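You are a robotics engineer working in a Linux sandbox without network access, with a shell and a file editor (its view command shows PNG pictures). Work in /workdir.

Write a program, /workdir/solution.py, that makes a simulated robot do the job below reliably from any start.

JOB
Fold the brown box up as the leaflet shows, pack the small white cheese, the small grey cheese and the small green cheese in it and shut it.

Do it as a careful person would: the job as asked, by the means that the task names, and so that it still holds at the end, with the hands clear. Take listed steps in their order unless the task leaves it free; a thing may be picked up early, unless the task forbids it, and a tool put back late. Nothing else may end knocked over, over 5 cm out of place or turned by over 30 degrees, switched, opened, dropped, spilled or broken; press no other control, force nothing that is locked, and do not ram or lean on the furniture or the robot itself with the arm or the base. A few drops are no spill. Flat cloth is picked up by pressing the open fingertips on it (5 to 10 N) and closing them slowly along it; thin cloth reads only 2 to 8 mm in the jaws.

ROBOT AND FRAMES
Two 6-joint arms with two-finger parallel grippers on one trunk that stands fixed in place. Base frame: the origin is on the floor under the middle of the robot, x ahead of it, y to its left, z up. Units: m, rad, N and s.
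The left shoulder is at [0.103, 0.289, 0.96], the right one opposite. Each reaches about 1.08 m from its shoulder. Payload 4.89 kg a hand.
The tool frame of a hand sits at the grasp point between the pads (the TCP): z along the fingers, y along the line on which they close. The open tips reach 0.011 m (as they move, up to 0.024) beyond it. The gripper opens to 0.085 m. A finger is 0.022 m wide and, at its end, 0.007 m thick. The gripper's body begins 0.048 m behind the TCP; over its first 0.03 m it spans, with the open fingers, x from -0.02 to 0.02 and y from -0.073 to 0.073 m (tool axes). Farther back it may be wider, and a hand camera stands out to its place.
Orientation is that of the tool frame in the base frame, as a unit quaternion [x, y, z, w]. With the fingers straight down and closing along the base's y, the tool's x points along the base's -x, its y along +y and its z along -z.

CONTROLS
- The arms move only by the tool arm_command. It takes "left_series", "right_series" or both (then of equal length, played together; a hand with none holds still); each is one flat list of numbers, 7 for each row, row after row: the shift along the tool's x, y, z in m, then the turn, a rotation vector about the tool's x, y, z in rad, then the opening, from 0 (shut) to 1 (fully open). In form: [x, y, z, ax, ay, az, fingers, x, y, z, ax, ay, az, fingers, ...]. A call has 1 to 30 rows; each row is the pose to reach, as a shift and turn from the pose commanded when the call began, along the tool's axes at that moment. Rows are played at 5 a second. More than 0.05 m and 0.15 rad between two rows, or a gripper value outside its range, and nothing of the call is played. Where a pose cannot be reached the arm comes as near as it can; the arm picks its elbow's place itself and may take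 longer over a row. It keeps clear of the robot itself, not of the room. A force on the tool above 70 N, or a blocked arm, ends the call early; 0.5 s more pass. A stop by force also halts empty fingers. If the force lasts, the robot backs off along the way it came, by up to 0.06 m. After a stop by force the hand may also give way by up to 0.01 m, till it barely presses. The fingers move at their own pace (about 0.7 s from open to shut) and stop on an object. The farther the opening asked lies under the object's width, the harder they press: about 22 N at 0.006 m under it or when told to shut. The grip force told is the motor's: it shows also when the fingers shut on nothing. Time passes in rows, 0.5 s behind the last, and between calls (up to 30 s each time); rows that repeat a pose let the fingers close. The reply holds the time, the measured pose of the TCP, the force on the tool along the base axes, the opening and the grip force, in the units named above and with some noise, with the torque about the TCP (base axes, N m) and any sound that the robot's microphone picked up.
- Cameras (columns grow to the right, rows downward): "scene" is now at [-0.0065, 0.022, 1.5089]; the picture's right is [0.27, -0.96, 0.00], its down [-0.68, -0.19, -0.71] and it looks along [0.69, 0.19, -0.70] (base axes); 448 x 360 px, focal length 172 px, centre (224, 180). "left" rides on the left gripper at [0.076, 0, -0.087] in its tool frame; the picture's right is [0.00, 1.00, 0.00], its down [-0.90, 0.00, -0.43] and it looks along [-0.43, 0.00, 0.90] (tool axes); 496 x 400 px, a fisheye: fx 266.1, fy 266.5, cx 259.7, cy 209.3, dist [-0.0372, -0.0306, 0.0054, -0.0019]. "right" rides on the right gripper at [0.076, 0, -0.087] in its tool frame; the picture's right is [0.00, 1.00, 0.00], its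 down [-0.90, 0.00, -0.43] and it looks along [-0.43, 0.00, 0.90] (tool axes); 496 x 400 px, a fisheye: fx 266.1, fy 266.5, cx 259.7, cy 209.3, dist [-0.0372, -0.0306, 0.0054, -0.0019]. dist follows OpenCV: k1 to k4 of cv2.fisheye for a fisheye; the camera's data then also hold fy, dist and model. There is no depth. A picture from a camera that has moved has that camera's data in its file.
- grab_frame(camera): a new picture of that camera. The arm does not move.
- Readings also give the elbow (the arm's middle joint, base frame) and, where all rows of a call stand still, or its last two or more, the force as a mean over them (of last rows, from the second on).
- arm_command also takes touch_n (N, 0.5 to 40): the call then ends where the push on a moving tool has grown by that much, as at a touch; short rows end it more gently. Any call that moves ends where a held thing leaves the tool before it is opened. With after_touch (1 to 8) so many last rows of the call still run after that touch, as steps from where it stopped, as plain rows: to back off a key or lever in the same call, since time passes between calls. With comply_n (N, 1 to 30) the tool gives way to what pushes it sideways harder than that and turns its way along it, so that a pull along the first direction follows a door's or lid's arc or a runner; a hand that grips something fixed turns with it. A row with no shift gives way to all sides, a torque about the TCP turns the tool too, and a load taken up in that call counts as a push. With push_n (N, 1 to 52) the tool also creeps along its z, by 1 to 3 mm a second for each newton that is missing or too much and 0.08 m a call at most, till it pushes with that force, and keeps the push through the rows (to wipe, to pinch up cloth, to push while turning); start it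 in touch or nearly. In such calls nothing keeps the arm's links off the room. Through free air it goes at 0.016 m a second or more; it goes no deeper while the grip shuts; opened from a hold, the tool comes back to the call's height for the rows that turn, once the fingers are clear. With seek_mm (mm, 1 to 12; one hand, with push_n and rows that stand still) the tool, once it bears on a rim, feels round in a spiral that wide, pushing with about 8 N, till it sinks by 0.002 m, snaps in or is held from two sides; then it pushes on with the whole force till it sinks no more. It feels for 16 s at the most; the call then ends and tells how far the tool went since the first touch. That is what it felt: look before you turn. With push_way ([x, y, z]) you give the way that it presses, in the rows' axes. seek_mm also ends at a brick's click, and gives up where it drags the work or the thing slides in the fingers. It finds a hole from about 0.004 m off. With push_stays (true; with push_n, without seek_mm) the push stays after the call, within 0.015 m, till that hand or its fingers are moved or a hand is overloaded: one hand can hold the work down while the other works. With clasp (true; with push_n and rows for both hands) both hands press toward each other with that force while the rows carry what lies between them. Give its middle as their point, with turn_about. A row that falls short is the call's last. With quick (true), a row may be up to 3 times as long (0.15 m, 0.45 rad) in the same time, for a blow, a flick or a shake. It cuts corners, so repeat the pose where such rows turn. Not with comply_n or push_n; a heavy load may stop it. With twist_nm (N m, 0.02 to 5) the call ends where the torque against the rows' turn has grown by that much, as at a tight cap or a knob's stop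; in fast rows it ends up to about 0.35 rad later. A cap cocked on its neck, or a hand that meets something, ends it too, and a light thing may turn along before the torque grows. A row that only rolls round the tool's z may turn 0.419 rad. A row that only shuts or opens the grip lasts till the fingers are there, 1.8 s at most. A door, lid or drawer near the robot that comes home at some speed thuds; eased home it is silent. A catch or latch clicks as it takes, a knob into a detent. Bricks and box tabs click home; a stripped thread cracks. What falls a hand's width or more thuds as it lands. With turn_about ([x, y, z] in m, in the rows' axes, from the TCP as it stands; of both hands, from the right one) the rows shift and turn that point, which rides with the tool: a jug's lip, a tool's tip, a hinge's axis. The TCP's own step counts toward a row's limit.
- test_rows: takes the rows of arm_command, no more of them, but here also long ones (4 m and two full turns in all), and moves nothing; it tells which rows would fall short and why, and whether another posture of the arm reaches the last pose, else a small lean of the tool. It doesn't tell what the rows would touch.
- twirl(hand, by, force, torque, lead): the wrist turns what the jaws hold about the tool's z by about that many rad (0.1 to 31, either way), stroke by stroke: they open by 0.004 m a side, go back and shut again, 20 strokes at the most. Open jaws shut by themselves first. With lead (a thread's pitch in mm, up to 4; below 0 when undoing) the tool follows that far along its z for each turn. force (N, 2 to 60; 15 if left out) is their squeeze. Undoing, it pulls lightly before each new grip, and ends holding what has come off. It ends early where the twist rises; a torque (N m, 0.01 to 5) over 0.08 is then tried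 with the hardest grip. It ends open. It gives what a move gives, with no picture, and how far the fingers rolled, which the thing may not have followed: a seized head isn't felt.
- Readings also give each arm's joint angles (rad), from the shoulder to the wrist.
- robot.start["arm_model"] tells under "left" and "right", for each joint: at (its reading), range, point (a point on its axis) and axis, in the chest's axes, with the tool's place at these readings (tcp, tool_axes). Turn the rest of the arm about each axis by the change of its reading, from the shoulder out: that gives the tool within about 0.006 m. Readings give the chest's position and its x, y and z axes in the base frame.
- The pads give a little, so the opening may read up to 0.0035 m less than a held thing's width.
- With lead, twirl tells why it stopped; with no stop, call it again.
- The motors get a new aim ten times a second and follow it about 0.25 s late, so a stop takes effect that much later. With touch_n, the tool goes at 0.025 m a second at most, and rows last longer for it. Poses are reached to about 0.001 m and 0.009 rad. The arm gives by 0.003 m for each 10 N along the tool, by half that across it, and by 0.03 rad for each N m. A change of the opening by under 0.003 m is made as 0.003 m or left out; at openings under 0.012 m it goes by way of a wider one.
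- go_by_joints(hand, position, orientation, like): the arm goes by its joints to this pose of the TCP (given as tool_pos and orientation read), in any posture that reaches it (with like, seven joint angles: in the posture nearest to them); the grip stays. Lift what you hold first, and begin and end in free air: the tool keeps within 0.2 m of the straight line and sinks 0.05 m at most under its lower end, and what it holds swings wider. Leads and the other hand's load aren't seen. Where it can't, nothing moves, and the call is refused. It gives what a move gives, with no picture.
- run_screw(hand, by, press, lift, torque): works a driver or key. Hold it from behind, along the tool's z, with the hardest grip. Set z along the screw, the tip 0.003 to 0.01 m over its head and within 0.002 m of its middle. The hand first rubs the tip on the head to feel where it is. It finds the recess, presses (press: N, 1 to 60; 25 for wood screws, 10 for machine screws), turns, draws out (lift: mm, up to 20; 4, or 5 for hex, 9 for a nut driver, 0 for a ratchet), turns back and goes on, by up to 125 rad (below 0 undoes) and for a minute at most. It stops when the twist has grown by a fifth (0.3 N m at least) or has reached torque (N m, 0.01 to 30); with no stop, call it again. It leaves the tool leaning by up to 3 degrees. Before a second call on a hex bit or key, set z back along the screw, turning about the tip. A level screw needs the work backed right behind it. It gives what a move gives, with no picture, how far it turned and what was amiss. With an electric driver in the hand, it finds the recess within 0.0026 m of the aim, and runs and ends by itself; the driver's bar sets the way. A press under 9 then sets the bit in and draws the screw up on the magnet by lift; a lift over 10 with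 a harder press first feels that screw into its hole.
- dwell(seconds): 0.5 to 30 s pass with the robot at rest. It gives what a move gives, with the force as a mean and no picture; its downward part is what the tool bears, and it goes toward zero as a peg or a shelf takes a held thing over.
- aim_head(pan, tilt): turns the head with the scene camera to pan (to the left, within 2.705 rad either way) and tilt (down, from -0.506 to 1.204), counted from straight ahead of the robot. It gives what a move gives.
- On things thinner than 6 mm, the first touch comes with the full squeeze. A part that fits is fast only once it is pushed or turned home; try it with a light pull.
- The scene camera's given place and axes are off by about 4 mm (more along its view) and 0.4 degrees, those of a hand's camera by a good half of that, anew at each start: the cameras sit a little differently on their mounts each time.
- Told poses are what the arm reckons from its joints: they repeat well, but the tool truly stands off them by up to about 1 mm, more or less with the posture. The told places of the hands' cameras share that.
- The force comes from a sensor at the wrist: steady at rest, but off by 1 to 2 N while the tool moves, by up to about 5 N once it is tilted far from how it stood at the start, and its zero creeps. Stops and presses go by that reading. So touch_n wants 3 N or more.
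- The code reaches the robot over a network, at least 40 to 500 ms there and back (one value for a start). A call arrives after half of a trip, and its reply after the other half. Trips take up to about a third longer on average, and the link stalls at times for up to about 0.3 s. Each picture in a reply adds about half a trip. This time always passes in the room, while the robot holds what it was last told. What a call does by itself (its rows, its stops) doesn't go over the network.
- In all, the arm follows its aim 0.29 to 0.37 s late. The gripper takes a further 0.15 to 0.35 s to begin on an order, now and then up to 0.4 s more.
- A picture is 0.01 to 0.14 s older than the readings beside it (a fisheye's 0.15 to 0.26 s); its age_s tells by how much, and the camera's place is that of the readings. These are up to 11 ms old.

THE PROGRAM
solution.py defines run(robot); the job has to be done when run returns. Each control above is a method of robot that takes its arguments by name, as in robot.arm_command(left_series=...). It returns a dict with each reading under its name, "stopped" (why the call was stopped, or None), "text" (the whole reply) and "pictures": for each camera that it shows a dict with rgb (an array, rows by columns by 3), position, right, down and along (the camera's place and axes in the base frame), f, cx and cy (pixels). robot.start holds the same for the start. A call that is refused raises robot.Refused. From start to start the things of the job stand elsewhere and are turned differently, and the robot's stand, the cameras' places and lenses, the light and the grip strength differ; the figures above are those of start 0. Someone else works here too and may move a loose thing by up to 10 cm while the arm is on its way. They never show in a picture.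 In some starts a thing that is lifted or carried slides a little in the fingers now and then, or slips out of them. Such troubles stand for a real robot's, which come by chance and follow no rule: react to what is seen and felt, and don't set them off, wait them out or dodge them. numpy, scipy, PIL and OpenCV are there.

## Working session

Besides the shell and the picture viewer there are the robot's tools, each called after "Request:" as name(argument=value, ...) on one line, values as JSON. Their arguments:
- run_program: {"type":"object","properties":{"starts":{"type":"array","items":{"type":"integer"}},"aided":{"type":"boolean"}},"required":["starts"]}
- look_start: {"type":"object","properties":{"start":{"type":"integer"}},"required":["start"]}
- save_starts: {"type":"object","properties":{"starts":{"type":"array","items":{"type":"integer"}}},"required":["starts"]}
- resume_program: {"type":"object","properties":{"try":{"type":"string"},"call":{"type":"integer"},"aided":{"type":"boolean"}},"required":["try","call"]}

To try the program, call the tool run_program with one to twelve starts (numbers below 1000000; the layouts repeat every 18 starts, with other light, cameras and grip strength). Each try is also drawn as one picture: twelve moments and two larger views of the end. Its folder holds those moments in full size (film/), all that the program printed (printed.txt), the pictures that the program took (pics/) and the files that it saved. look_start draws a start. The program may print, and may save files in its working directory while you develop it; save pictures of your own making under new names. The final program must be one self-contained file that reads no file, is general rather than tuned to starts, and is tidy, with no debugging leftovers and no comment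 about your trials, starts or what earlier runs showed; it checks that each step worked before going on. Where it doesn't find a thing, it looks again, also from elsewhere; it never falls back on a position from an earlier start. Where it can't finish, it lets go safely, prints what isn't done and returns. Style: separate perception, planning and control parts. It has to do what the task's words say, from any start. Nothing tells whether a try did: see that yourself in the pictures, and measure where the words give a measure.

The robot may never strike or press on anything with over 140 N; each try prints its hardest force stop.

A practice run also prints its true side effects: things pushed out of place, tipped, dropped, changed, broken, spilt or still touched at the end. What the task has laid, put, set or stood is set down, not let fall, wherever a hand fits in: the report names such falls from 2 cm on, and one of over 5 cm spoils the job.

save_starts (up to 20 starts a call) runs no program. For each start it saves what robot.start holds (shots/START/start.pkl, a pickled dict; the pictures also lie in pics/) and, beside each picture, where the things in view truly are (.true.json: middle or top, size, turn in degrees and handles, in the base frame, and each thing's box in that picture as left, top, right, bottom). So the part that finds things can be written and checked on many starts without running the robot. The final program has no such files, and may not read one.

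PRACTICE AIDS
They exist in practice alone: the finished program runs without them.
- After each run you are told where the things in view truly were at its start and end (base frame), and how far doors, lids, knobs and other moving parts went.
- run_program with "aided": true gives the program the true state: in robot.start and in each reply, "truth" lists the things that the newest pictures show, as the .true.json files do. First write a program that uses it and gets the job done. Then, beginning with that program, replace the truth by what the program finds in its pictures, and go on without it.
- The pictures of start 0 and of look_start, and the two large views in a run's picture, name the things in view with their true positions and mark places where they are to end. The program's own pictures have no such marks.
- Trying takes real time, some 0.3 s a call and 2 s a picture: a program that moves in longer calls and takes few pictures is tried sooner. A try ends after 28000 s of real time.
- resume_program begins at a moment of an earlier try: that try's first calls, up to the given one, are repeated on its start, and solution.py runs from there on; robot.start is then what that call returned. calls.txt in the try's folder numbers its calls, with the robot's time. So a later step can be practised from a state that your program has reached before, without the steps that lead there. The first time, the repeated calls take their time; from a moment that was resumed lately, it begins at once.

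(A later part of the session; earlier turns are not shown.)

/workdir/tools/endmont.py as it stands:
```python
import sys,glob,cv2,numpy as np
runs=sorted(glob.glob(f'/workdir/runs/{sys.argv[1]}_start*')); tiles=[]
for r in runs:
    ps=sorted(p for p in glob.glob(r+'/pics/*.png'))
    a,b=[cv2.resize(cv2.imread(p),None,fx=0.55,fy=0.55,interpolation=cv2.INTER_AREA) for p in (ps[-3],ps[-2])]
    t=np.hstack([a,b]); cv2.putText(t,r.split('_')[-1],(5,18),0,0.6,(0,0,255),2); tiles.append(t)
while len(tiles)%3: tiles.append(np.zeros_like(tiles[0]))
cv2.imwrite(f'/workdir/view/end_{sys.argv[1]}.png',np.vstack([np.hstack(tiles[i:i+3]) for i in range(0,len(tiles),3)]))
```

View /workdir/view/end_051.png

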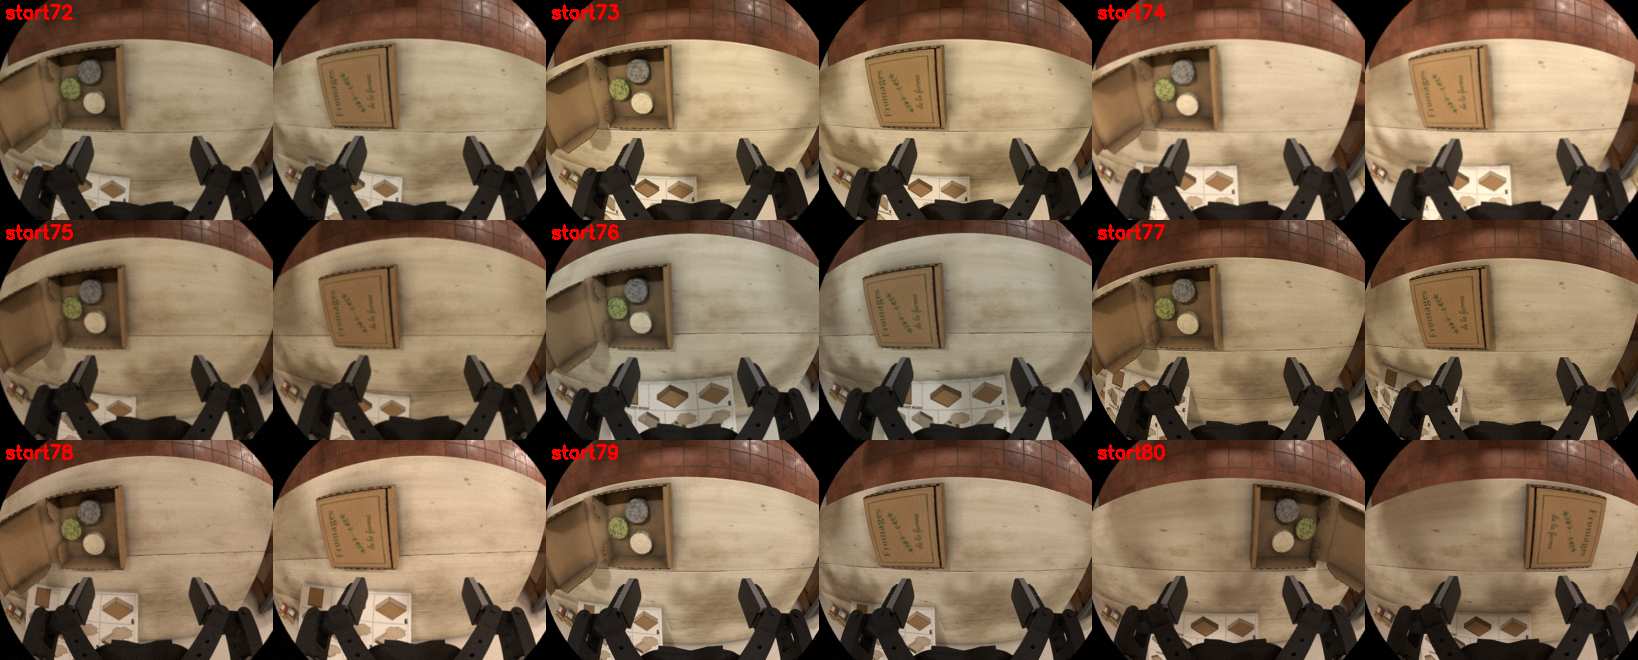

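Request:
run_program(starts=[81,82,83,84,85,86,87,88,89])

```text
start 81: the program ran to its end; ended at 585 s after 270 calls; force stops 0; side effects: none; picture: runs/052_start81/film.png
truly, at the start (base frame, m): brown box middle [0.774, -0.073, 0.741], turned 166.0 degrees; small white cheese middle [0.976, 0.031, 0.749], turned -178.0 degrees; brown box inside top [0.773, -0.074, 0.743], turned 166.0 degrees; small grey cheese middle [0.963, 0.202, 0.749], turned 137.0 degrees; small green cheese middle [0.746, 0.209, 0.749], turned 149.0 degrees; brown box right lid wing middle [0.626, -0.253, 0.741], turned to 0.0 degrees (shut 90.0, open 0.0); brown box right back ear middle [0.641, -0.149, 0.741], turned to 0.0 degrees (shut 90.0, open 0.0); brown box right side middle [0.666, -0.046, 0.741], turned to 0.0 degrees (shut 90.0, open 0.0); brown box right front ear middle [0.692, 0.058, 0.741], turned to -0.0 degrees (shut 90.0, open 0.0); brown box lid middle [0.724, -0.274, 0.741], turned to 0.0 degrees (shut 90.0, open 0.0); brown box back wall middle [0.748, -0.176, 0.741], turned to -0.0 degrees (shut 90.0, open 0.0); brown box inner wall middle [0.813, 0.084, 0.741], turned to 0.0 degrees (shut 90.0, open 0.0); brown box lid flap middle [0.701, -0.367, 0.741], turned to 0.0 degrees (shut 90.0, open 0.0); brown box wall top middle [0.806, 0.058, 0.741], turned to -0.0 degrees (shut 90.0, open 0.0); brown box front wall middle [0.799, 0.031, 0.741], turned to -0.0 degrees (shut 90.0, open 0.0); brown box left lid wing middle [0.821, -0.301, 0.741], turned to 0.0 degrees (shut 90.0, open 0.0)
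truly, at the end (base frame, m): brown box middle [0.734, -0.097, 0.741], turned 180.0 degrees; brown box inside top [0.734, -0.099, 0.743], turned 180.0 degrees; brown box wall top middle [0.735, -0.018, 0.791], turned to 87.8 degrees (shut 90.0, open 0.0); brown box lid flap middle [0.735, -0.027, 0.769], turned to 86.6 degrees (shut 90.0, open 0.0); brown box front wall middle [0.735, -0.015, 0.766], turned to 89.4 degrees (shut 90.0, open 0.0); brown box inner wall middle [0.735, -0.022, 0.767], turned to 91.5 degrees (shut 90.0, open 0.0); brown box right front ear middle [0.677, -0.018, 0.766], turned to 89.6 degrees (shut 90.0, open 0.0); brown box lid middle [0.734, -0.104, 0.79], turned to 93.0 degrees (shut 90.0, open 0.0); brown box back wall middle [0.734, -0.18, 0.766], turned to 87.4 degrees (shut 90.0, open 0.0); brown box right lid wing middle [0.652, -0.101, 0.771], turned to 87.8 degrees (shut 90.0, open 0.0); brown box right side middle [0.648, -0.096, 0.766], turned to 89.3 degrees (shut 90.0, open 0.0); brown box left side middle [0.821, -0.097, 0.766], turned to 89.3 degrees (shut 90.0, open 0.0); box leaflet middle [1.102, -0.294, 0.873], turned -71.0 degrees
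truly, parts that move: brown box right lid wing turns from 90 (shut) to 0 (open) degrees: 0 at the start, 0 to 151.1 on the way, 87.8 at the end; brown box right back ear turns from 90 (shut) to 0 (open) degrees: 0 at the start, -28 to 163.8 on the way, 89.4 at the end; brown box right side turns from 90 (shut) to 0 (open) degrees: 0 at the start, 0 to 146.9 on the way, 89.3 at the end; brown box right front ear turns from 90 (shut) to 0 (open) degrees: -0 at the start, -28 to 149.7 on the way, 89.6 at the end; brown box lid turns from 90 (shut) to 0 (open) degrees: 0 at the start, -0.4 to 93 on the way, 93 at the end; brown box back wall turns from 90 (shut) to 0 (open) degrees: -0 at the start, -1.3 to 90.6 on the way, 87.4 at the end; brown box inner wall turns from 90 (shut) to 0 (open) degrees: 0 at the start, 0 to 129 on the way, 91.5 at the end; brown box lid flap turns from 90 (shut) to 0 (open) degrees: 0 at the start, 0 to 98.4 on the way, 86.6 at the end
The box is folded, packed and shut.

start 82: the program ran to its end; ended at 563 s after 272 calls; force stops 0; side effects: none; picture: runs/052_start82/film.png
truly, at the start (base frame, m): brown box middle [0.737, -0.012, 0.741], turned -151.0 degrees; small white cheese middle [0.908, 0.174, 0.749], turned 20.0 degrees; brown box inside top [0.738, -0.013, 0.743], turned -151.0 degrees; small grey cheese middle [0.743, 0.311, 0.749], turned -140.0 degrees; small green cheese middle [0.8, 0.211, 0.749], turned -61.0 degrees; brown box right side middle [0.639, -0.065, 0.741], turned to 0.0 degrees (shut 90.0, open 0.0); brown box right back ear middle [0.69, -0.158, 0.741], turned to 0.0 degrees (shut 90.0, open 0.0); brown box right front ear middle [0.588, 0.03, 0.741], turned to -0.0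 degrees (shut 90.0, open 0.0); brown box back wall middle [0.788, -0.105, 0.741], turned to -0.0 degrees (shut 90.0, open 0.0); brown box right lid wing middle [0.749, -0.245, 0.741], turned to 0.0 degrees (shut 90.0, open 0.0); brown box inner wall middle [0.66, 0.13, 0.741], turned to 0.0 degrees (shut 90.0, open 0.0); brown box front wall middle [0.686, 0.082, 0.741], turned to -0.0 degrees (shut 90.0, open 0.0); brown box wall top middle [0.673, 0.106, 0.741], turned to -0.0 degrees (shut 90.0, open 0.0); brown box lid middle [0.836, -0.194, 0.741], turned to 0.0 degrees (shut 90.0, open 0.0); brown box left front ear middle [0.783, 0.136, 0.741], turned to -0.0 degrees (shut 90.0, open 0.0); brown box left side middle [0.835, 0.041, 0.741], turned to 0.0 degrees (shut 90.0, open 0.0)
truly, at the end (base frame, m): brown box middle [0.739, -0.091, 0.741], turned 180.0 degrees; brown box wall top middle [0.739, -0.013, 0.791], turned to 89.0 degrees (shut 90.0, open 0.0); brown box lid flap middle [0.739, -0.021, 0.773], turned to 87.7 degrees (shut 90.0, open 0.0); brown box front wall middle [0.739, -0.009, 0.766], turned to 89.4 degrees (shut 90.0, open 0.0); brown box inner wall middle [0.739, -0.016, 0.766], turned to 90.2 degrees (shut 90.0, open 0.0); brown box right front ear middle [0.682, -0.012, 0.766], turned to 89.6 degrees (shut 90.0, open 0.0); brown box lid middle [0.739, -0.098, 0.792], turned to 91.8 degrees (shut 90.0, open 0.0); brown box back wall middle [0.738, -0.174, 0.766], turned to 87.3 degrees (shut 90.0, open 0.0); brown box right lid wing middle [0.656, -0.094, 0.773], turned to 87.7 degrees (shut 90.0, open 0.0); brown box right side middle [0.652, -0.09, 0.766], turned to 89.3 degrees (shut 90.0, open 0.0); brown box left side middle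 [0.825, -0.092, 0.766], turned to 89.4 degrees (shut 90.0, open 0.0); box leaflet middle [1.061, -0.102, 0.873], turned -83.0 degrees
truly, parts that move: brown box right side turns from 90 (shut) to 0 (open) degrees: 0 at the start, 0 to 146.9 on the way, 89.3 at the end; brown box right back ear turns from 90 (shut) to 0 (open) degrees: 0 at the start, -28 to 165.8 on the way, 89.4 at the end; brown box right front ear turns from 90 (shut) to 0 (open) degrees: -0 at the start, -28.1 to 149.7 on the way, 89.6 at the end; brown box back wall turns from 90 (shut) to 0 (open) degrees: -0 at the start, -1.4 to 90.6 on the way, 87.3 at the end; brown box right lid wing turns from 90 (shut) to 0 (open) degrees: 0 at the start, 0 to 149.7 on the way, 87.7 at the end; brown box inner wall turns from 90 (shut) to 0 (open) degrees: 0 at the start, 0 to 128.2 on the way, 90.2 at the end; brown box front wall turns from 90 (shut) to 0 (open) degrees: -0 at the start, -0.2 to 90.5 on the way, 89.4 at the end; brown box wall top turns from 90 (shut) to 0 (open) degrees: -0 at the start, -0 to 93.2 on the way, 89 at the end
The box is folded, packed and shut.

start 83: the program ran to its end; ended at 601 s after 325 calls; force stops 0; side effects: none; picture: runs/052_start83/film.png
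truly, at the start (base frame, m): brown box middle [0.754, -0.111, 0.741], turned 156.0 degrees; small white cheese middle [0.822, 0.148, 0.749], turned -12.0 degrees; brown box inside top [0.754, -0.112, 0.743], turned 156.0 degrees; small grey cheese middle [0.969, -0.112, 0.749], turned 138.0 degrees; small green cheese middle [1.026, -0.016, 0.749], turned -131.0 degrees; brown box right front ear middle [0.697, 0.032, 0.741], turned to -0.0 degrees (shut 90.0, open 0.0); brown box right lid wing middle [0.577, -0.262, 0.741], turned to 0.0 degrees (shut 90.0, open 0.0); brown box lid middle [0.67, -0.3, 0.741], turned to -0.0 degrees (shut 90.0, open 0.0); brown box lid flap middle [0.631, -0.388, 0.741], turned to 0.0 degrees (shut 90.0, open 0.0); brown box back wall middle [0.711, -0.208, 0.741], turned to -0.0 degrees (shut 90.0, open 0.0); brown box right back ear middle [0.61, -0.162, 0.741], turned to 0.0 degrees (shut 90.0, open 0.0); brown box right side middle [0.653, -0.066, 0.741], turned to 0.0 degrees (shut 90.0, open 0.0); brown box left lid wing middle [0.761, -0.344, 0.741], turned to 0.0 degrees (shut 90.0, open 0.0); brown box inner wall middle [0.82, 0.037, 0.741], turned to 0.0 degrees (shut 90.0, open 0.0); brown box wall top middle [0.809, 0.012, 0.741], turned to -0.0 degrees (shut 90.0, open 0.0); brown box front wall middle [0.798, -0.014, 0.741], turned to -0.0 degrees (shut 90.0, open 0.0)
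truly, at the end (base frame, m): brown box middle [0.734, -0.09, 0.741], turned -179.0 degrees; brown box wall top middle [0.733, -0.011, 0.791], turned to 87.8 degrees (shut 90.0, open 0.0); brown box lid flap middle [0.733, -0.02, 0.77], turned to 86.9 degrees (shut 90.0, open 0.0); brown box front wall middle [0.733, -0.008, 0.766], turned to 89.4 degrees (shut 90.0, open 0.0); brown box inner wall middle [0.733, -0.015, 0.767], turned to 91.4 degrees (shut 90.0, open 0.0); brown box lid middle [0.734, -0.097, 0.79], turned to 92.7 degrees (shut 90.0, open 0.0); brown box back wall middle [0.734, -0.173, 0.766], turned to 87.4 degrees (shut 90.0, open 0.0); brown box right lid wing middle [0.651, -0.095, 0.771], turned to 87.7 degrees (shut 90.0, open 0.0); brown box right side middle [0.647, -0.091, 0.766], turned to 89.3 degrees (shut 90.0, open 0.0); brown box left side middle [0.82, -0.089, 0.766], turned to 89.2 degrees (shut 90.0, open 0.0); box leaflet middle [1.087, -0.402, 0.873], turned -88.0 degrees
truly, parts that move: brown box right front ear turns from 90 (shut) to 0 (open) degrees: -0 at the start, -27.9 to 149.1 on the way, 89.6 at the end; brown box right lid wing turns from 90 (shut) to 0 (open) degrees: 0 at the start, 0 to 151 on the way, 87.7 at the end; brown box lid turns from 90 (shut) to 0 (open) degrees: -0 at the start, -0.4 to 92.7 on the way, 92.7 at the end; brown box lid flap turns from 90 (shut) to 0 (open) degrees: 0 at the start, 0 to 100 on the way, 86.9 at the end; brown box back wall turns from 90 (shut) to 0 (open) degrees: -0 at the start, -1.3 to 90.6 on the way, 87.4 at the end; brown box right back ear turns from 90 (shut) to 0 (open) degrees: 0 at the start, -27.9 to 162.3 on the way, 89.4 at the end; brown box right side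 turns from 90 (shut) to 0 (open) degrees: 0 at the start, 0 to 146.7 on the way, 89.3 at the end; brown box left lid wing turns from 90 (shut) to 0 (open) degrees: 0 at the start, 0 to 149.3 on the way, 87.7 at the end
Setback: the jaws missed the white cheese.
The box is folded, packed and shut.

start 84: the program ran to its end; ended at 521 s after 282 calls; force stops 0; side effects: none; picture: runs/052_start84/film.png
truly, at the start (base frame, m): brown box middle [0.759, -0.224, 0.741], turned -153.0 degrees; small white cheese middle [0.862, 0.153, 0.749], turned -6.0 degrees; brown box inside top [0.76, -0.225, 0.743], turned -153.0 degrees; small grey cheese middle [0.715, 0.098, 0.749], turned 90.0 degrees; small green cheese middle [0.944, 0.041, 0.749], turned -74.0 degrees; brown box right back ear middle [0.709, -0.368, 0.741], turned to 0.0 degrees (shut 90.0, open 0.0); brown box right side middle [0.66, -0.275, 0.741], turned to 0.0 degrees (shut 90.0, open 0.0); brown box back wall middle [0.808, -0.318, 0.741], turned to -0.0 degrees (shut 90.0, open 0.0); brown box right lid wing middle [0.766, -0.457, 0.741], turned to 0.0 degrees (shut 90.0, open 0.0); brown box right front ear middle [0.611, -0.179, 0.741], turned to -0.0 degrees (shut 90.0, open 0.0); brown box lid middle [0.854, -0.408, 0.741], turned to 0.0 degrees (shut 90.0, open 0.0); brown box front wall middle [0.71, -0.129, 0.741], turned to -0.0 degrees (shut 90.0, open 0.0); brown box wall top middle [0.697, -0.104, 0.741], turned to -0.0 degrees (shut 90.0, open 0.0); brown box left back ear middle [0.906, -0.266, 0.741], turned to 0.0 degrees (shut 90.0, open 0.0); brown box left side middle [0.858, -0.172, 0.741], turned to 0.0 degrees (shut 90.0, open 0.0); brown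 box inner wall middle [0.685, -0.08, 0.741], turned to 0.0 degrees (shut 90.0, open 0.0)
truly, at the end (base frame, m): brown box middle [0.739, -0.095, 0.741], turned 179.0 degrees; brown box wall top middle [0.74, -0.017, 0.791], turned to 88.0 degrees (shut 90.0, open 0.0); brown box front wall middle [0.74, -0.013, 0.766], turned to 89.4 degrees (shut 90.0, open 0.0); brown box lid flap middle [0.74, -0.025, 0.769], turned to 86.4 degrees (shut 90.0, open 0.0); brown box inner wall middle [0.74, -0.021, 0.767], turned to 91.2 degrees (shut 90.0, open 0.0); brown box lid middle [0.739, -0.102, 0.79], turned to 93.2 degrees (shut 90.0, open 0.0); brown box back wall middle [0.738, -0.178, 0.766], turned to 87.4 degrees (shut 90.0, open 0.0); brown box right lid wing middle [0.656, -0.098, 0.771], turned to 87.8 degrees (shut 90.0, open 0.0); brown box right side middle [0.652, -0.094, 0.766], turned to 89.3 degrees (shut 90.0, open 0.0); brown box left lid wing middle [0.821, -0.1, 0.771], turned to 87.8 degrees (shut 90.0, open 0.0); brown box left side middle [0.825, -0.096, 0.766], turned to 89.3 degrees (shut 90.0, open 0.0); box leaflet middle [1.106, -0.335, 0.873], turned -89.0 degrees
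truly, parts that move: brown box right back ear turns from 90 (shut) to 0 (open) degrees: 0 at the start, -27.9 to 164.4 on the way, 89.4 at the end; brown box right side turns from 90 (shut) to 0 (open) degrees: 0 at the start, 0 to 146.6 on the way, 89.3 at the end; brown box back wall turns from 90 (shut) to 0 (open) degrees: -0 at the start, -1.3 to 90.6 on the way, 87.4 at the end; brown box right lid wing turns from 90 (shut) to 0 (open) degrees: 0 at the start, 0 to 152.1 on the way, 87.8 at the end; brown box right front ear turns from 90 (shut) to 0 (open) degrees: -0 at the start, -27.9 to 148.4 on the way, 89.6 at the end; brown box lid turns from 90 (shut) to 0 (open) degrees: 0 at the start, -0.4 to 93.2 on the way, 93.2 at the end; brown box front wall turns from 90 (shut) to 0 (open) degrees: -0 at the start, -0.2 to 90.5 on the way, 89.4 at the end; brown box wall top turns from 90 (shut) to 0 (open) degrees: -0 at the start, -0 to 92.7 on the way, 88 at the end
The box is folded, packed and shut.

start 85: the program ran to its end; ended at 552 s after 278 calls; force stops 0; side effects: none; picture: runs/052_start85/film.png
truly, at the start (base frame, m): brown box middle [0.748, -0.277, 0.741], turned 180.0 degrees; small white cheese middle [0.677, -0.023, 0.749], turned -141.0 degrees; brown box inside top [0.748, -0.278, 0.743], turned 180.0 degrees; small grey cheese middle [0.886, -0.037, 0.749], turned 20.0 degrees; small green cheese middle [0.887, 0.104, 0.749], turned 121.0 degrees; brown box right back ear middle [0.637, -0.382, 0.741], turned to 0.0 degrees (shut 90.0, open 0.0); brown box right side middle [0.636, -0.277, 0.741], turned to 0.0 degrees (shut 90.0, open 0.0); brown box right lid wing middle [0.646, -0.487, 0.741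], turned to 0.0 degrees (shut 90.0, open 0.0); brown box back wall middle [0.748, -0.383, 0.741], turned to -0.0 degrees (shut 90.0, open 0.0); brown box lid middle [0.747, -0.484, 0.741], turned to 0.0 degrees (shut 90.0, open 0.0); brown box right front ear middle [0.637, -0.169, 0.741], turned to -0.0 degrees (shut 90.0, open 0.0); brown box front wall middle [0.748, -0.17, 0.741], turned to -0.0 degrees (shut 90.0, open 0.0); brown box lid flap middle [0.747, -0.58, 0.741], turned to 0.0 degrees (shut 90.0, open 0.0); brown box left back ear middle [0.858, -0.383, 0.741], turned to 0.0 degrees (shut 90.0, open 0.0); brown box wall top middle [0.748, -0.143, 0.741], turned to -0.0 degrees (shut 90.0, open 0.0); brown box left lid wing middle [0.848, -0.487, 0.741], turned to 0.0 degrees (shut 90.0, open 0.0)
truly, at the end (base frame, m): brown box middle [0.741, -0.099, 0.741], turned 178.0 degrees; small white cheese middle [0.682, 0.168, 0.749], turned -127.0 degrees; brown box inside top [0.741, -0.101, 0.743], turned 178.0 degrees; small grey cheese middle [0.791, 0.169, 0.749], turned 30.0 degrees; small green cheese middle [0.891, 0.169, 0.749], turned 125.0 degrees; brown box lid flap middle [0.737, -0.259, 0.936], turned to 46.0 degrees (shut 90.0, open 0.0); brown box lid middle [0.738, -0.243, 0.846], turned to 29.8 degrees (shut 90.0, open 0.0); brown box left lid wing middle [0.824, -0.229, 0.855], turned to 78.9 degrees (shut 90.0, open 0.0); brown box right lid wing middle [0.655, -0.224, 0.855], turned to 86.1 degrees (shut 90.0, open 0.0); brown box back wall middle [0.739, -0.199, 0.758], turned to 40.8 degrees (shut 90.0, open 0.0); brown box left back ear middle [0.799, -0.178, 0.766], turned to 91.3 degrees (shut 90.0, open 0.0); brown box right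 back ear middle [0.68, -0.173, 0.766], turned to 95.9 degrees (shut 90.0, open 0.0); box leaflet middle [1.054, -0.275, 0.873], turned -88.0 degrees; brown box left side middle [0.828, -0.101, 0.766], turned to 89.1 degrees (shut 90.0, open 0.0); brown box right side middle [0.655, -0.097, 0.766], turned to 89.4 degrees (shut 90.0, open 0.0)
truly, parts that move: brown box right back ear turns from 90 (shut) to 0 (open) degrees: 0 at the start, -27.9 to 165.8 on the way, 95.9 at the end; brown box right side turns from 90 (shut) to 0 (open) degrees: 0 at the start, 0 to 146.7 on the way, 89.4 at the end; brown box right lid wing turns from 90 (shut) to 0 (open) degrees: 0 at the start, 0 to 149 on the way, 86.1 at the end; brown box back wall turns from 90 (shut) to 0 (open) degrees: -0 at the start, -1.3 to 82.3 on the way, 40.8 at the end; brown box lid turns from 90 (shut) to 0 (open) degrees: 0 at the start, -0.4 to 57.4 on the way, 29.8 at the end; brown box right front ear turns from 90 (shut) to 0 (open) degrees: -0 at the start, -27.9 to 148.3 on the way, 89.6 at the end; brown box front wall turns from 90 (shut) to 0 (open) degrees: -0 at the start, -0.1 to 90.5 on the way, 89.4 at the end; brown box lid flap turns from 90 (shut) to 0 (open) degrees: 0 at the start, -0.1 to 97.7 on the way, 46 at the end
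Setback: the grey cheese is not where it was seen.
Stopped: the box is not to be seen. Not done: raise the back wall; pack the cheeses; shut the box

start 86: the program ran to its end; ended at 530 s after 273 calls; force stops 0; side effects: none; picture: runs/052_start86/film.png
truly, at the start (base frame, m): brown box middle [0.775, -0.041, 0.741], turned -177.0 degrees; small white cheese middle [0.955, 0.268, 0.749], turned -139.0 degrees; brown box inside top [0.775, -0.043, 0.743], turned -177.0 degrees; small grey cheese middle [0.643, 0.237, 0.749], turned -159.0 degrees; small green cheese middle [0.941, 0.164, 0.749], turned 173.0 degrees; brown box right lid wing middle [0.684, -0.256, 0.741], turned to 0.0 degrees (shut 90.0, open 0.0); brown box lid middle [0.784, -0.248, 0.741], turned to 0.0 degrees (shut 90.0, open 0.0); brown box right back ear middle [0.669, -0.152, 0.741], turned to 0.0 degrees (shut 90.0, open 0.0); brown box lid flap middle [0.789, -0.344, 0.741], turned to 0.0 degrees (shut 90.0, open 0.0); brown box back wall middle [0.78, -0.147, 0.741], turned to -0.0 degrees (shut 90.0, open 0.0); brown box left lid wing middle [0.885, -0.247, 0.741], turned to 0.0 degrees (shut 90.0, open 0.0); brown box right side middle [0.664, -0.046, 0.741], turned to 0.0 degrees (shut 90.0, open 0.0); brown box left back ear middle [0.891, -0.142, 0.741], turned to 0.0 degrees (shut 90.0, open 0.0); brown box right front ear middle [0.659, 0.061, 0.741], turned to -0.0 degrees (shut 90.0, open 0.0); brown box left side middle [0.886, -0.036, 0.741], turned to 0.0 degrees (shut 90.0, open 0.0); brown box inner wall middle [0.768, 0.12, 0.741], turned to 0.0 degrees (shut 90.0, open 0.0)
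truly, at the end (base frame, m): brown box middle [0.737, -0.091, 0.741], turned 180.0 degrees; brown box wall top middle [0.737, -0.013, 0.791], turned to 89.5 degrees (shut 90.0, open 0.0); brown box lid flap middle [0.737, -0.021, 0.772], turned to 87.3 degrees (shut 90.0, open 0.0); brown box front wall middle [0.737, -0.01, 0.766], turned to 89.4 degrees (shut 90.0, open 0.0); brown box inner wall middle [0.737, -0.017, 0.766], turned to 89.6 degrees (shut 90.0, open 0.0); brown box right front ear middle [0.68, -0.013, 0.766], turned to 89.6 degrees (shut 90.0, open 0.0); brown box lid middle [0.737, -0.099, 0.791], turned to 92.2 degrees (shut 90.0, open 0.0); brown box back wall middle [0.737, -0.174, 0.766], turned to 87.4 degrees (shut 90.0, open 0.0); brown box right lid wing middle [0.654, -0.095, 0.772], turned to 87.8 degrees (shut 90.0, open 0.0); brown box right side middle [0.65, -0.091, 0.766], turned to 89.4 degrees (shut 90.0, open 0.0); brown box left side middle [0.824, -0.091, 0.766], turned to 89.4 degrees (shut 90.0, open 0.0); box leaflet middle [1.086, -0.142, 0.873], turned -88.0 degrees
truly, parts that move: brown box right lid wing turns from 90 (shut) to 0 (open) degrees: 0 at the start, 0 to 151 on the way, 87.8 at the end; brown box lid turns from 90 (shut) to 0 (open) degrees: 0 at the start, -0.4 to 92.2 on the way, 92.2 at the end; brown box right back ear turns from 90 (shut) to 0 (open) degrees: 0 at the start, -28 to 162.9 on the way, 89.4 at the end; brown box lid flap turns from 90 (shut) to 0 (open) degrees: 0 at the start, 0 to 102.9 on the way, 87.3 at the end; brown box back wall turns from 90 (shut) to 0 (open) degrees: -0 at the start, -1.4 to 90.6 on the way, 87.4 at the end; brown box left lid wing turns from 90 (shut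) to 0 (open) degrees: 0 at the start, 0 to 152.2 on the way, 87.9 at the end; brown box right side turns from 90 (shut) to 0 (open) degrees: 0 at the start, 0 to 146.9 on the way, 89.4 at the end; brown box left back ear turns from 90 (shut) to 0 (open) degrees: 0 at the start, -25.1 to 160.2 on the way, 89.4 at the end
Setback: the jaws missed the white cheese.
The box is folded, packed and shut.

start 87: the program ran to its end; ended at 635 s after 281 calls; force stops 0; side effects: none; picture: runs/052_start87/film.png
truly, at the start (base frame, m): brown box middle [0.804, -0.12, 0.741], turned -177.0 degrees; small white cheese middle [0.674, 0.124, 0.749], turned 28.0 degrees; brown box inside top [0.804, -0.122, 0.743], turned -177.0 degrees; small grey cheese middle [0.87, 0.156, 0.749], turned -146.0 degrees; small green cheese middle [0.993, 0.048, 0.749], turned 13.0 degrees; brown box right lid wing middle [0.714, -0.336, 0.741], turned to 0.0 degrees (shut 90.0, open 0.0); brown box right back ear middle [0.698, -0.232, 0.741], turned to 0.0 degrees (shut 90.0, open 0.0); brown box lid middle [0.814, -0.327, 0.741], turned to 0.0 degrees (shut 90.0, open 0.0); brown box back wall middle [0.809, -0.227, 0.741], turned to -0.0 degrees (shut 90.0, open 0.0); brown box lid flap middle [0.819, -0.424, 0.741], turned to 0.0 degrees (shut 90.0, open 0.0); brown box right side middle [0.693, -0.126, 0.741], turned to 0.0 degrees (shut 90.0, open 0.0); brown box left lid wing middle [0.915, -0.325, 0.741], turned to 0.0 degrees (shut 90.0, open 0.0); brown box left back ear middle [0.92, -0.22, 0.741], turned to 0.0 degrees (shut 90.0, open 0.0); box leaflet middle [1.038, -0.352, 0.873], turned -96.0 degrees; brown box inner wall middle [0.796,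 0.041, 0.741], turned to 0.0 degrees (shut 90.0, open 0.0); brown box right front ear middle [0.688, -0.019, 0.741], turned to -0.0 degrees (shut 90.0, open 0.0)
truly, at the end (base frame, m): brown box middle [0.738, -0.098, 0.741], turned 179.0 degrees; brown box inside top [0.738, -0.099, 0.743], turned 179.0 degrees; brown box wall top middle [0.739, -0.019, 0.791], turned to 87.9 degrees (shut 90.0, open 0.0); brown box front wall middle [0.739, -0.016, 0.766], turned to 89.4 degrees (shut 90.0, open 0.0); brown box lid flap middle [0.739, -0.027, 0.768], turned to 86.1 degrees (shut 90.0, open 0.0); brown box inner wall middle [0.739, -0.023, 0.767], turned to 91.3 degrees (shut 90.0, open 0.0); brown box right front ear middle [0.682, -0.018, 0.766], turned to 89.6 degrees (shut 90.0, open 0.0); brown box lid middle [0.738, -0.105, 0.789], turned to 93.5 degrees (shut 90.0, open 0.0); brown box back wall middle [0.736, -0.18, 0.766], turned to 87.4 degrees (shut 90.0, open 0.0); brown box right lid wing middle [0.655, -0.1, 0.77], turned to 87.8 degrees (shut 90.0, open 0.0); brown box right side middle [0.651, -0.096, 0.766], turned to 89.4 degrees (shut 90.0, open 0.0); brown box left side middle [0.824, -0.099, 0.766], turned to 89.4 degrees (shut 90.0, open 0.0); box leaflet middle [1.038, -0.352, 0.873], turned -96.0 degrees
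truly, parts that move: brown box right lid wing turns from 90 (shut) to 0 (open) degrees: 0 at the start, 0 to 149.7 on the way, 87.8 at the end; brown box right back ear turns from 90 (shut) to 0 (open) degrees: 0 at the start, -27.9 to 163.4 on the way, 89.4 at the end; brown box lid turns from 90 (shut) to 0 (open) degrees: 0 at the start, -0.3 to 93.5 on the way, 93.5 at the end; brown box back wall turns from 90 (shut) to 0 (open) degrees: -0 at the start, -1.2 to 90.6 on the way, 87.4 at the end; brown box lid flap turns from 90 (shut) to 0 (open) degrees: 0 at the start, 0 to 100.2 on the way, 86.1 at the end; brown box right side turns from 90 (shut) to 0 (open) degrees: 0 at the start, 0 to 146.6 on the way, 89.4 at the end; brown box left lid wing turns from 90 (shut) to 0 (open) degrees: 0 at the start, 0 to 150.3 on the way, 87.8 at the end; brown box left back ear turns from 90 (shut) to 0 (open) degrees: 0 at the start, -23.8 to 160.6 on the way, 89.4 at the end
The box is folded, packed and shut.

start 88: the program ran to its end; ended at 562 s after 276 calls; force stops 0; side effects: none; picture: runs/052_start88/film.png
truly, at the start (base frame, m): brown box middle [0.827, -0.189, 0.741], turned -175.0 degrees; small white cheese middle [0.76, 0.154, 0.749], turned 67.0 degrees; brown box inside top [0.827, -0.191, 0.743], turned -175.0 degrees; small grey cheese middle [0.872, 0.131, 0.749], turned -105.0 degrees; small green cheese middle [0.991, 0.129, 0.749], turned -90.0 degrees; brown box right back ear middle [0.726, -0.304, 0.741], turned to 0.0 degrees (shut 90.0, open 0.0); brown box right lid wing middle [0.745, -0.408, 0.741], turned to 0.0 degrees (shut 90.0, open 0.0); brown box right side middle [0.716, -0.199, 0.741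], turned to 0.0 degrees (shut 90.0, open 0.0); brown box lid middle [0.845, -0.396, 0.741], turned to 0.0 degrees (shut 90.0, open 0.0); brown box back wall middle [0.836, -0.295, 0.741], turned to -0.0 degrees (shut 90.0, open 0.0); brown box lid flap middle [0.853, -0.492, 0.741], turned to 0.0 degrees (shut 90.0, open 0.0); brown box right front ear middle [0.707, -0.092, 0.741], turned to -0.0 degrees (shut 90.0, open 0.0); brown box left lid wing middle [0.946, -0.39, 0.741], turned to 0.0 degrees (shut 90.0, open 0.0)
truly, at the end (base frame, m): brown box middle [0.743, -0.09, 0.741], turned 179.0 degrees; brown box wall top middle [0.744, -0.012, 0.791], turned to 89.3 degrees (shut 90.0, open 0.0); brown box lid flap middle [0.744, -0.02, 0.772], turned to 87.4 degrees (shut 90.0, open 0.0); brown box front wall middle [0.744, -0.009, 0.766], turned to 89.4 degrees (shut 90.0, open 0.0); brown box inner wall middle [0.744, -0.016, 0.766], turned to 89.8 degrees (shut 90.0, open 0.0); brown box lid middle [0.743, -0.098, 0.791], turned to 92.1 degrees (shut 90.0, open 0.0); brown box back wall middle [0.741, -0.173, 0.766], turned to 87.3 degrees (shut 90.0, open 0.0); brown box right lid wing middle [0.66, -0.093, 0.772], turned to 87.8 degrees (shut 90.0, open 0.0); brown box right side middle [0.656, -0.089, 0.766], turned to 89.4 degrees (shut 90.0, open 0.0); brown box left side middle [0.83, -0.092, 0.766], turned to 89.4 degrees (shut 90.0, open 0.0); box leaflet middle [1.123, -0.293, 0.873], turned -99.0 degrees
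truly, parts that move: brown box right back ear turns from 90 (shut) to 0 (open) degrees: 0 at the start, -27.9 to 165.3 on the way, 89.4 at the end; brown box right lid wing turns from 90 (shut) to 0 (open) degrees: 0 at the start, 0 to 151.1 on the way, 87.8 at the end; brown box right side turns from 90 (shut) to 0 (open) degrees: 0 at the start, 0 to 146.8 on the way, 89.4 at the end; brown box lid turns from 90 (shut) to 0 (open) degrees: 0 at the start, -0.4 to 92.1 on the way, 92.1 at the end; brown box back wall turns from 90 (shut) to 0 (open) degrees: -0 at the start, -1.2 to 90.6 on the way, 87.3 at the end; brown box lid flap turns from 90 (shut) to 0 (open) degrees: 0 at the start, 0 to 104.3 on the way, 87.4 at the end; brown box right front ear turns from 90 (shut) to 0 (open) degrees: -0 at the start, -27.9 to 148.5 on the way, 89.6 at the end; brown box left lid wing turns from 90 (shut) to 0 (open) degrees: 0 at the start, 0 to 149 on the way, 87.8 at the end
The box is folded, packed and shut.

start 89: the program ran to its end; ended at 597 s after 305 calls; force stops 0; side effects: none; picture: runs/052_start89/film.png
truly, at the start (base frame, m): brown box middle [0.743, -0.251, 0.741], turned -158.0 degrees; small white cheese middle [0.713, 0.155, 0.749], turned -177.0 degrees; brown box inside top [0.743, -0.252, 0.743], turned -158.0 degrees; small grey cheese middle [0.759, 0.043, 0.749], turned 146.0 degrees; small green cheese middle [0.614, 0.053, 0.749], turned 106.0 degrees; brown box right back ear middle [0.68, -0.39, 0.741], turned to 0.0 degrees (shut 90.0, open 0.0); brown box right lid wing middle [0.729, -0.483, 0.741], turned to 0.0 degrees (shut 90.0, open 0.0); brown box right side middle [0.64, -0.292, 0.741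], turned to 0.0 degrees (shut 90.0, open 0.0); brown box back wall middle [0.783, -0.349, 0.741], turned to -0.0 degrees (shut 90.0, open 0.0); brown box lid middle [0.821, -0.442, 0.741], turned to 0.0 degrees (shut 90.0, open 0.0); brown box lid flap middle [0.857, -0.532, 0.741], turned to 0.0 degrees (shut 90.0, open 0.0); brown box right front ear middle [0.599, -0.193, 0.741], turned to -0.0 degrees (shut 90.0, open 0.0); brown box left lid wing middle [0.916, -0.407, 0.741], turned to 0.0 degrees (shut 90.0, open 0.0); brown box left back ear middle [0.885, -0.307, 0.741], turned to 0.0 degrees (shut 90.0, open 0.0); brown box front wall middle [0.703, -0.152, 0.741], turned to -0.0 degrees (shut 90.0, open 0.0)
truly, at the end (base frame, m): brown box middle [0.734, -0.097, 0.741], turned -180.0 degrees; brown box wall top middle [0.733, -0.018, 0.791], turned to 88.6 degrees (shut 90.0, open 0.0); brown box lid flap middle [0.733, -0.027, 0.77], turned to 86.8 degrees (shut 90.0, open 0.0); brown box front wall middle [0.733, -0.015, 0.766], turned to 89.4 degrees (shut 90.0, open 0.0); brown box inner wall middle [0.733, -0.022, 0.767], turned to 90.6 degrees (shut 90.0, open 0.0); brown box right front ear middle [0.676, -0.018, 0.766], turned to 89.6 degrees (shut 90.0, open 0.0); brown box lid middle [0.734, -0.104, 0.79], turned to 92.8 degrees (shut 90.0, open 0.0); brown box back wall middle [0.734, -0.18, 0.766], turned to 87.4 degrees (shut 90.0, open 0.0); brown box right lid wing middle [0.651, -0.101, 0.771], turned to 87.8 degrees (shut 90.0, open 0.0); brown box right side middle [0.647, -0.097, 0.766], turned to 89.4 degrees (shut 90.0, open 0.0); brown box left side middle [0.82, -0.097, 0.766], turned to 89.3 degrees (shut 90.0, open 0.0);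 box leaflet middle [1.135, -0.271, 0.873], turned -88.0 degrees
truly, parts that move: brown box right back ear turns from 90 (shut) to 0 (open) degrees: 0 at the start, -27.9 to 163.7 on the way, 89.4 at the end; brown box right lid wing turns from 90 (shut) to 0 (open) degrees: 0 at the start, 0 to 150.9 on the way, 87.8 at the end; brown box right side turns from 90 (shut) to 0 (open) degrees: 0 at the start, 0 to 146.8 on the way, 89.4 at the end; brown box back wall turns from 90 (shut) to 0 (open) degrees: -0 at the start, -1.3 to 90.6 on the way, 87.4 at the end; brown box lid turns from 90 (shut) to 0 (open) degrees: 0 at the start, -0.4 to 92.8 on the way, 92.8 at the end; brown box lid flap turns from 90 (shut) to 0 (open) degrees: 0 at the start, 0 to 100.6 on the way, 86.8 at the end; brown box right front ear turns from 90 (shut) to 0 (open) degrees: -0 at the start, -27.9 to 150.5 on the way, 89.6 at the end; brown box left lid wing turns from 90 (shut) to 0 (open) degrees: 0 at the start, 0 to 150.4 on the way, 87.8 at the end
Setback: the jaws missed the grey cheese.
The box is folded, packed and shut.
```

```bash
cd /workdir
python3 tools/endmont.py 052; tail -28 runs/052_start85/calls.txt | tr '\n' ';'; ls runs/052_start85/pics/*.png | tail -8; cat tools/pics.py; sed -n 1,215p src/2_perception.py
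```

```text
251 488.6 s arm_command;252 490.4 s arm_command;253 494.9 s arm_command;254 498.5 s dwell;255 501.4 s arm_command;256 503.2 s arm_command;257 504.4 s arm_command;258 506.4 s arm_command;259 506.6 s grab_frame;260 508.5 s arm_command;261 510.8 s arm_command;262 513.8 s arm_command;263 515.6 s arm_command;264 520.1 s arm_command;265 523.7 s dwell;266 526.5 s arm_command;267 528.4 s arm_command;268 529.6 s arm_command;269 531.6 s arm_command;270 531.8 s grab_frame;271 534.2 s arm_command;272 534.4 s grab_frame;273 536.7 s arm_command;274 536.8 s grab_frame;275 544.2 s arm_command;276 544.3 s grab_frame;277 550.2 s arm_command;278 551.7 s arm_command;runs/052_start85/pics/276_right.png
runs/052_start85/pics/288_left.png
runs/052_start85/pics/290_left.png
runs/052_start85/pics/302_left.png
runs/052_start85/pics/314_left.png
runs/052_start85/pics/316_left.png
runs/052_start85/pics/318_left.png
runs/052_start85/pics/320_left.png
import json,glob,re,os
from PIL import Image
exec(open('/workdir/tools/lib.py').read())
def picture(path):
    d=json.load(open(path[:-4]+'.json')); d['rgb']=np.array(Image.open(path).convert('RGB')); return d
def all_views(run):
    out=[];mounts={h:np.zeros(6) for h in HANDS}
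    for p in sorted(glob.glob(f'/workdir/runs/{run}/pics/*.png')):
        n,h=os.path.basename(p)[:-4].split('_')
        if h in HANDS and int(n)>0: out.append((int(n),View(h,picture(p),mounts[h])))
    table=Table([out[0][1],out[1][1]])
    for _,v in out: v.table=table
    return dict(out),table

# ---------------------------------------------------------------- perception

# For each cheese: the mix of log colours in which it stands out, by how much at the least, and the height of
# its outline on the camera's side (the white one's flank is like the table, so only its top shows).
CHEESE_LOOKS = {'white': ((0, 0.3, 0.7), 0.10, CHEESE_TOP), 'grey': ((-1.5, 0, 1), 0.16, 1),
                'green': ((-1, 2, -1), 0.2, 1)}
CLEAR_SCORES = {'white': 0.85, 'grey': 0.65, 'green': 0.65}
MOUNT_SLACK = np.array([2.3e-3] * 3 + [4e-3] * 3)


class View:
    """One picture of a hand camera. mount corrects the camera's told place and axes."""

    def __init__(self, hand, picture, mount, table=None):
        self.hand, self.picture, self.mount, self.table = hand, picture, mount, table
        told = np.column_stack([picture[key] for key in ('right', 'down', 'along')])
        self.axes = Rot.from_matrix(told).as_matrix()
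        self.log_rgb = np.log(cv2.GaussianBlur(picture['rgb'].astype(np.float32), (0, 0), 0.7) + 4)

    @property
    def place(self):
        return np.array(self.picture['position']) + self.axes @ self.mount[:3]

    def pixels(self, points):
        seen = (points - self.place) @ self.axes @ Rot.from_rotvec(self.mount[3:]).as_matrix()
        off_axis = np.hypot(seen[..., 0], seen[..., 1]) + 1e-12
        angle = np.arctan2(off_axis, seen[..., 2])
        bent = angle * np.polyval([*self.picture['dist'][::-1], 1], angle ** 2)
        scale = np.where(angle < 1.0, bent, 9) / off_axis
        return seen[..., :2] * scale[..., None] * [self.picture['f'], self.picture['fy']] + [
            self.picture['cx'], self.picture['cy']]

    def colours(self, points):
        """Log colours at points in space; NaN outside the picture."""
        spots = self.pixels(points).astype(np.float32).reshape(len(points), -1, 2)
        found = cv2.remap(self.log_rgb, spots, None, cv2.INTER_LINEAR, borderValue=(np.nan,) * 3)
        return found.reshape(points.shape)

    def wood(self):
        """Log colour of the bare table top."""
        places = raised(mesh(0.35, 0.01) + self.place[:2], TABLE)
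        seen, x = self.colours(places), places[..., 0]
        shown = self.table.holds(places, 15) & np.isfinite(seen[..., 1])
        seen = seen[shown & (x <= max(self.table.front + 0.33, np.percentile(x[shown], 30)))]
        seen = seen[seen[:, 1] > np.percentile(seen[:, 1], 85) - 0.7]
        brown = seen[:, 0] - seen[:, 2]
        return np.median(seen[brown < np.percentile(brown, 15) + 0.14], axis=0)

    def cardness(self, places):
        """What hides places on or just before the table: 1 for card, -1 for nothing, NaN where that cannot be told.

        Card is browner than the table top and less red than the floor.
        """
        red, green, blue = np.moveaxis(self.colours(places) - self.wood(), -1, 0)
        card = np.clip(np.minimum((red - blue) / 0.16 - 1, (2 * green - red - blue) / 0.04 + 2), -1, 1)
        hand = (green < -0.85) & (red - blue < 0.2)
        shown = self.table.holds(places, 4) | self.table.holds(places + (0.05, 0, 0), 4)
        return np.where(shown & ~hand, card, np.nan)


class Table:
    """The table top's front, left and right edges, found where the dark floor ends."""

    def __init__(self, views):
        across = np.arange(-0.15, 0.15, 0.005)
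        self.front = max(self.edge(view, [(x, view.place[1]) for x in np.arange(0.8, 0.45, -0.002)], across, (0, 1))
                         for view in views)
        self.left, self.right = (
            self.edge(view, [(self.front + 0.09, y) for y in view.place[1] + way * np.arange(0, 0.45, 0.002)],
                      across / 3, (1, 0)) for view, way in zip(views, (1, -1)))

    @staticmethod
    def edge(view, line, offsets, sideways):
        """The coordinate along a line at which the picture turns dark, or the last one seen if it does not."""
        line = np.array(line)
        strip = view.colours(raised(line[:, None] + offsets[:, None] * sideways, TABLE))[..., 1]
        seen = np.isfinite(strip).mean(axis=1) > 0.6
        line, bright = line[seen], np.nanpercentile(strip[seen], 60, axis=1)
        drops = [bright[k - 12:k].mean() - bright[k:k + 12].mean() for k in range(12, len(bright) - 11)]
        best = np.argmax(drops)
        return line[best + 12 if drops[best] > 0.5 else -1] @ sideways[::-1]

    def holds(self, places, margin):
        x, y, margin = places[..., 0], places[..., 1], margin * 1e-3
        return (x > self.front + margin) & (y < self.left - margin) & (y > self.right + margin)


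def cast(view, box, points):
    """Where points (in the box's frame) appear on the table as the camera sees them."""
    eye = box.local(view.place)
    return eye[:2] + (points[..., :2] - eye[:2]) * eye[2] / np.maximum(eye[2] - points[..., 2:], 20)


def silhouette(view, box, corners, reach, pitch):
    """The cells of mesh(reach, pitch) that the box hides."""
    half = round(reach / pitch)
    mask = np.zeros((2 * half + 1,) * 2, np.uint8)
    for points in corners.values():
        cells = np.round((cast(view, box, points) / pitch + half) * 16).astype(np.int32)
        cv2.fillConvexPoly(mask, cv2.convexHull(cells), 1, shift=4)
    return mask.astype(np.float32)


def search_box(views, guess, angles, reach, swing):
    """The pose round a guess at which the box's silhouette covers the most card."""
    size, pitch, best = 372, 4, (-np.inf, guess)
    maps = [np.nan_to_num(view.cardness(guess.world(raised(mesh(size + reach, pitch), 0)))).astype(np.float32)
            for view in views]
    corners = panel_corners(angles)
    for turn in np.arange(-swing, swing + 1, 2.0):
        spin = Rot.from_euler('z', turn, degrees=True).as_matrix()
        turned = {name: points @ spin.T for name, points in corners.items()}
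        scores = sum(cv2.matchTemplate(card, silhouette(view, guess, turned, size, pitch), cv2.TM_CCORR)
                     for view, card in zip(views, maps))
        if scores.max() > best[0]:
            best = scores.max(), guess.moved(*mesh(reach, pitch).reshape(-1, 2)[scores.argmax()], turn)
    return best[1]


def outline(view, box, corners, panels):
    """Points of some panels that lie on the box's silhouette, and the silhouette's outward normals there."""
    hulls = {name: points[cv2.convexHull(cast(view, box, points).astype(np.float32), returnPoints=False)[:, 0]]
             for name, points in corners.items()}
    points, normals = [], []
    for name in panels:
        for a, b in zip(hulls[name], np.roll(hulls[name], -1, axis=0)):
            run = cast(view, box, b) - cast(view, box, a)
            length = np.linalg.norm(run)
            for along in np.arange(3, length - 2, 4.0):
                points.append(a + (b - a) * along / length)
                normals.append([run[1] / length, -run[0] / length])
    points, normals = np.array(points), np.array(normals)
    probes = cast(view, box, points) + np.array([0.7, 3, 7])[:, None, None] * normals
    free = np.ones(len(points), bool)
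    for hull in hulls.values():
        hull = cast(view, box, hull)
        runs, offsets = np.roll(hull, -1, axis=0) - hull, probes[..., None, :] - hull
        free &= ~(runs[:, 0] * offsets[..., 1] > runs[:, 1] * offsets[..., 0]).all(axis=-1).any(axis=0)
    return points[free], normals[free]


def edge_marks(view, box, corners, panels, span):
    """Outline points paired with the card edges seen near them: point, pixel, and mm outward per pixel."""
    points, normals = outline(view, box, corners, panels)
    feet, offsets = cast(view, box, points), np.arange(-span - 3, span + 3.1, 0.5)
    card = view.cardness(box.world(raised(feet[:, None] + offsets[:, None] * normals[:, None], 0)))
    windows = np.lib.stride_tricks.sliding_window_view(card, 13, axis=1)
    steps = windows[..., :6].mean(axis=-1) - windows[..., 7:].mean(axis=-1)
    visible = np.isfinite(steps[:, steps.shape[1] // 2])
    steps = np.nan_to_num(steps)
    peaks = steps.argmax(axis=1)
    weights = np.maximum(steps - 0.7 * steps.max(axis=1, keepdims=True), 0) + 1e-9
    weights *= abs(np.arange(steps.shape[1]) - peaks[:, None]) <= 6
    edges = feet + (weights @ offsets[6:-6] / weights.sum(axis=1))[:, None] * normals
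    found = visible & (steps.max(axis=1) > 0.6)
    pixel, outward, onward = (view.pixels(box.world(raised(edges + shift, 0)))[found]
                              for shift in (0, normals, normals[:, ::-1] * [1, -1]))
    scale = np.linalg.inv(np.stack([outward - pixel, onward - pixel], -1))[:, 0]
    return (points[found], pixel, scale), visible.sum()


def fit_box(views, box, angles, panels, calibrate=False):
    """Refine the box's pose on the edges of the given panels. None if too few of them are where they belong.

    With calibrate the cameras' mounts are fitted too, which takes views from differently turned hands.
    """
    corners = panel_corners(angles)
    mounts = list({view.hand: view.mount for view in views}.values()) if calibrate else []
    before = np.array(mounts)
    for span in (12, 6, 3):
        marks, visible = zip(*(edge_marks(view, box, corners, panels, span) for view in views))

        def misses(values):
            for mount, slack in zip(mounts, values[3:].reshape(-1, 6)):
                mount[:] = slack * MOUNT_SLACK
            pose = box.moved(*values[:3])
            return np.concatenate([((view.pixels(pose.world(points)) - pixel) * scale).sum(axis=1)
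                                   for view, (points, pixel, scale) in zip(views, marks)])

        def costs(values):
            miss = misses(values)
            return np.concatenate([miss / np.sqrt(1 + (miss / (span / 3)) ** 2), values[:3] * 0.05, values[3:] * 2])

        values = least_squares(costs, np.concatenate([np.zeros(3), *(m / MOUNT_SLACK for m in mounts)])).x
        agreed = (abs(misses(values)) < 2.5).sum()
        box = box.moved(*values[:3])
    if agreed > max(40, 0.5 * sum(visible)):
        return box
    for mount, told in zip(mounts, before):
        mount[:] = told
    return None


def likeliest(views, box, angles, states):
    """The first of the states (angles of some creases) whose silhouette covers about the most card."""
    reach, pitch = 372, 2
    maps = [np.nan_to_num(view.cardness(box.world(raised(mesh(reach, pitch), 0)))) for view in views]

    def covered(state):
        corners = panel_corners({**angles, **state})
        return sum((card * silhouette(view, box, corners, reach, pitch)).sum() for view, card in zip(views, maps))

    scores = np.array([covered(state) for state in states])
    return states[np.argmax(scores > scores.max() - 15)]


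def rim_scores(view, kind, centres):
    """How clearly a cheese's outline shows round each of the centres: about 1 for a cheese, 0 for none."""
    channel, least, near_rim = CHEESE_LOOKS[kind]
    ways = ray(np.arange(0, 360, 18.0)) * 1e-3
    facing = (view.place[:2] - centres) @ ways.T > 0
    heights = TABLE + np.where(facing, near_rim, CHEESE_TOP)[..., None] * 1e-3
    inner, outer = (view.colours(np.concatenate([centres[:, None] + radius * ways, heights], -1)) @ channel
                    for radius in (CHEESE_RADIUS - 3, CHEESE_RADIUS + 3))
```

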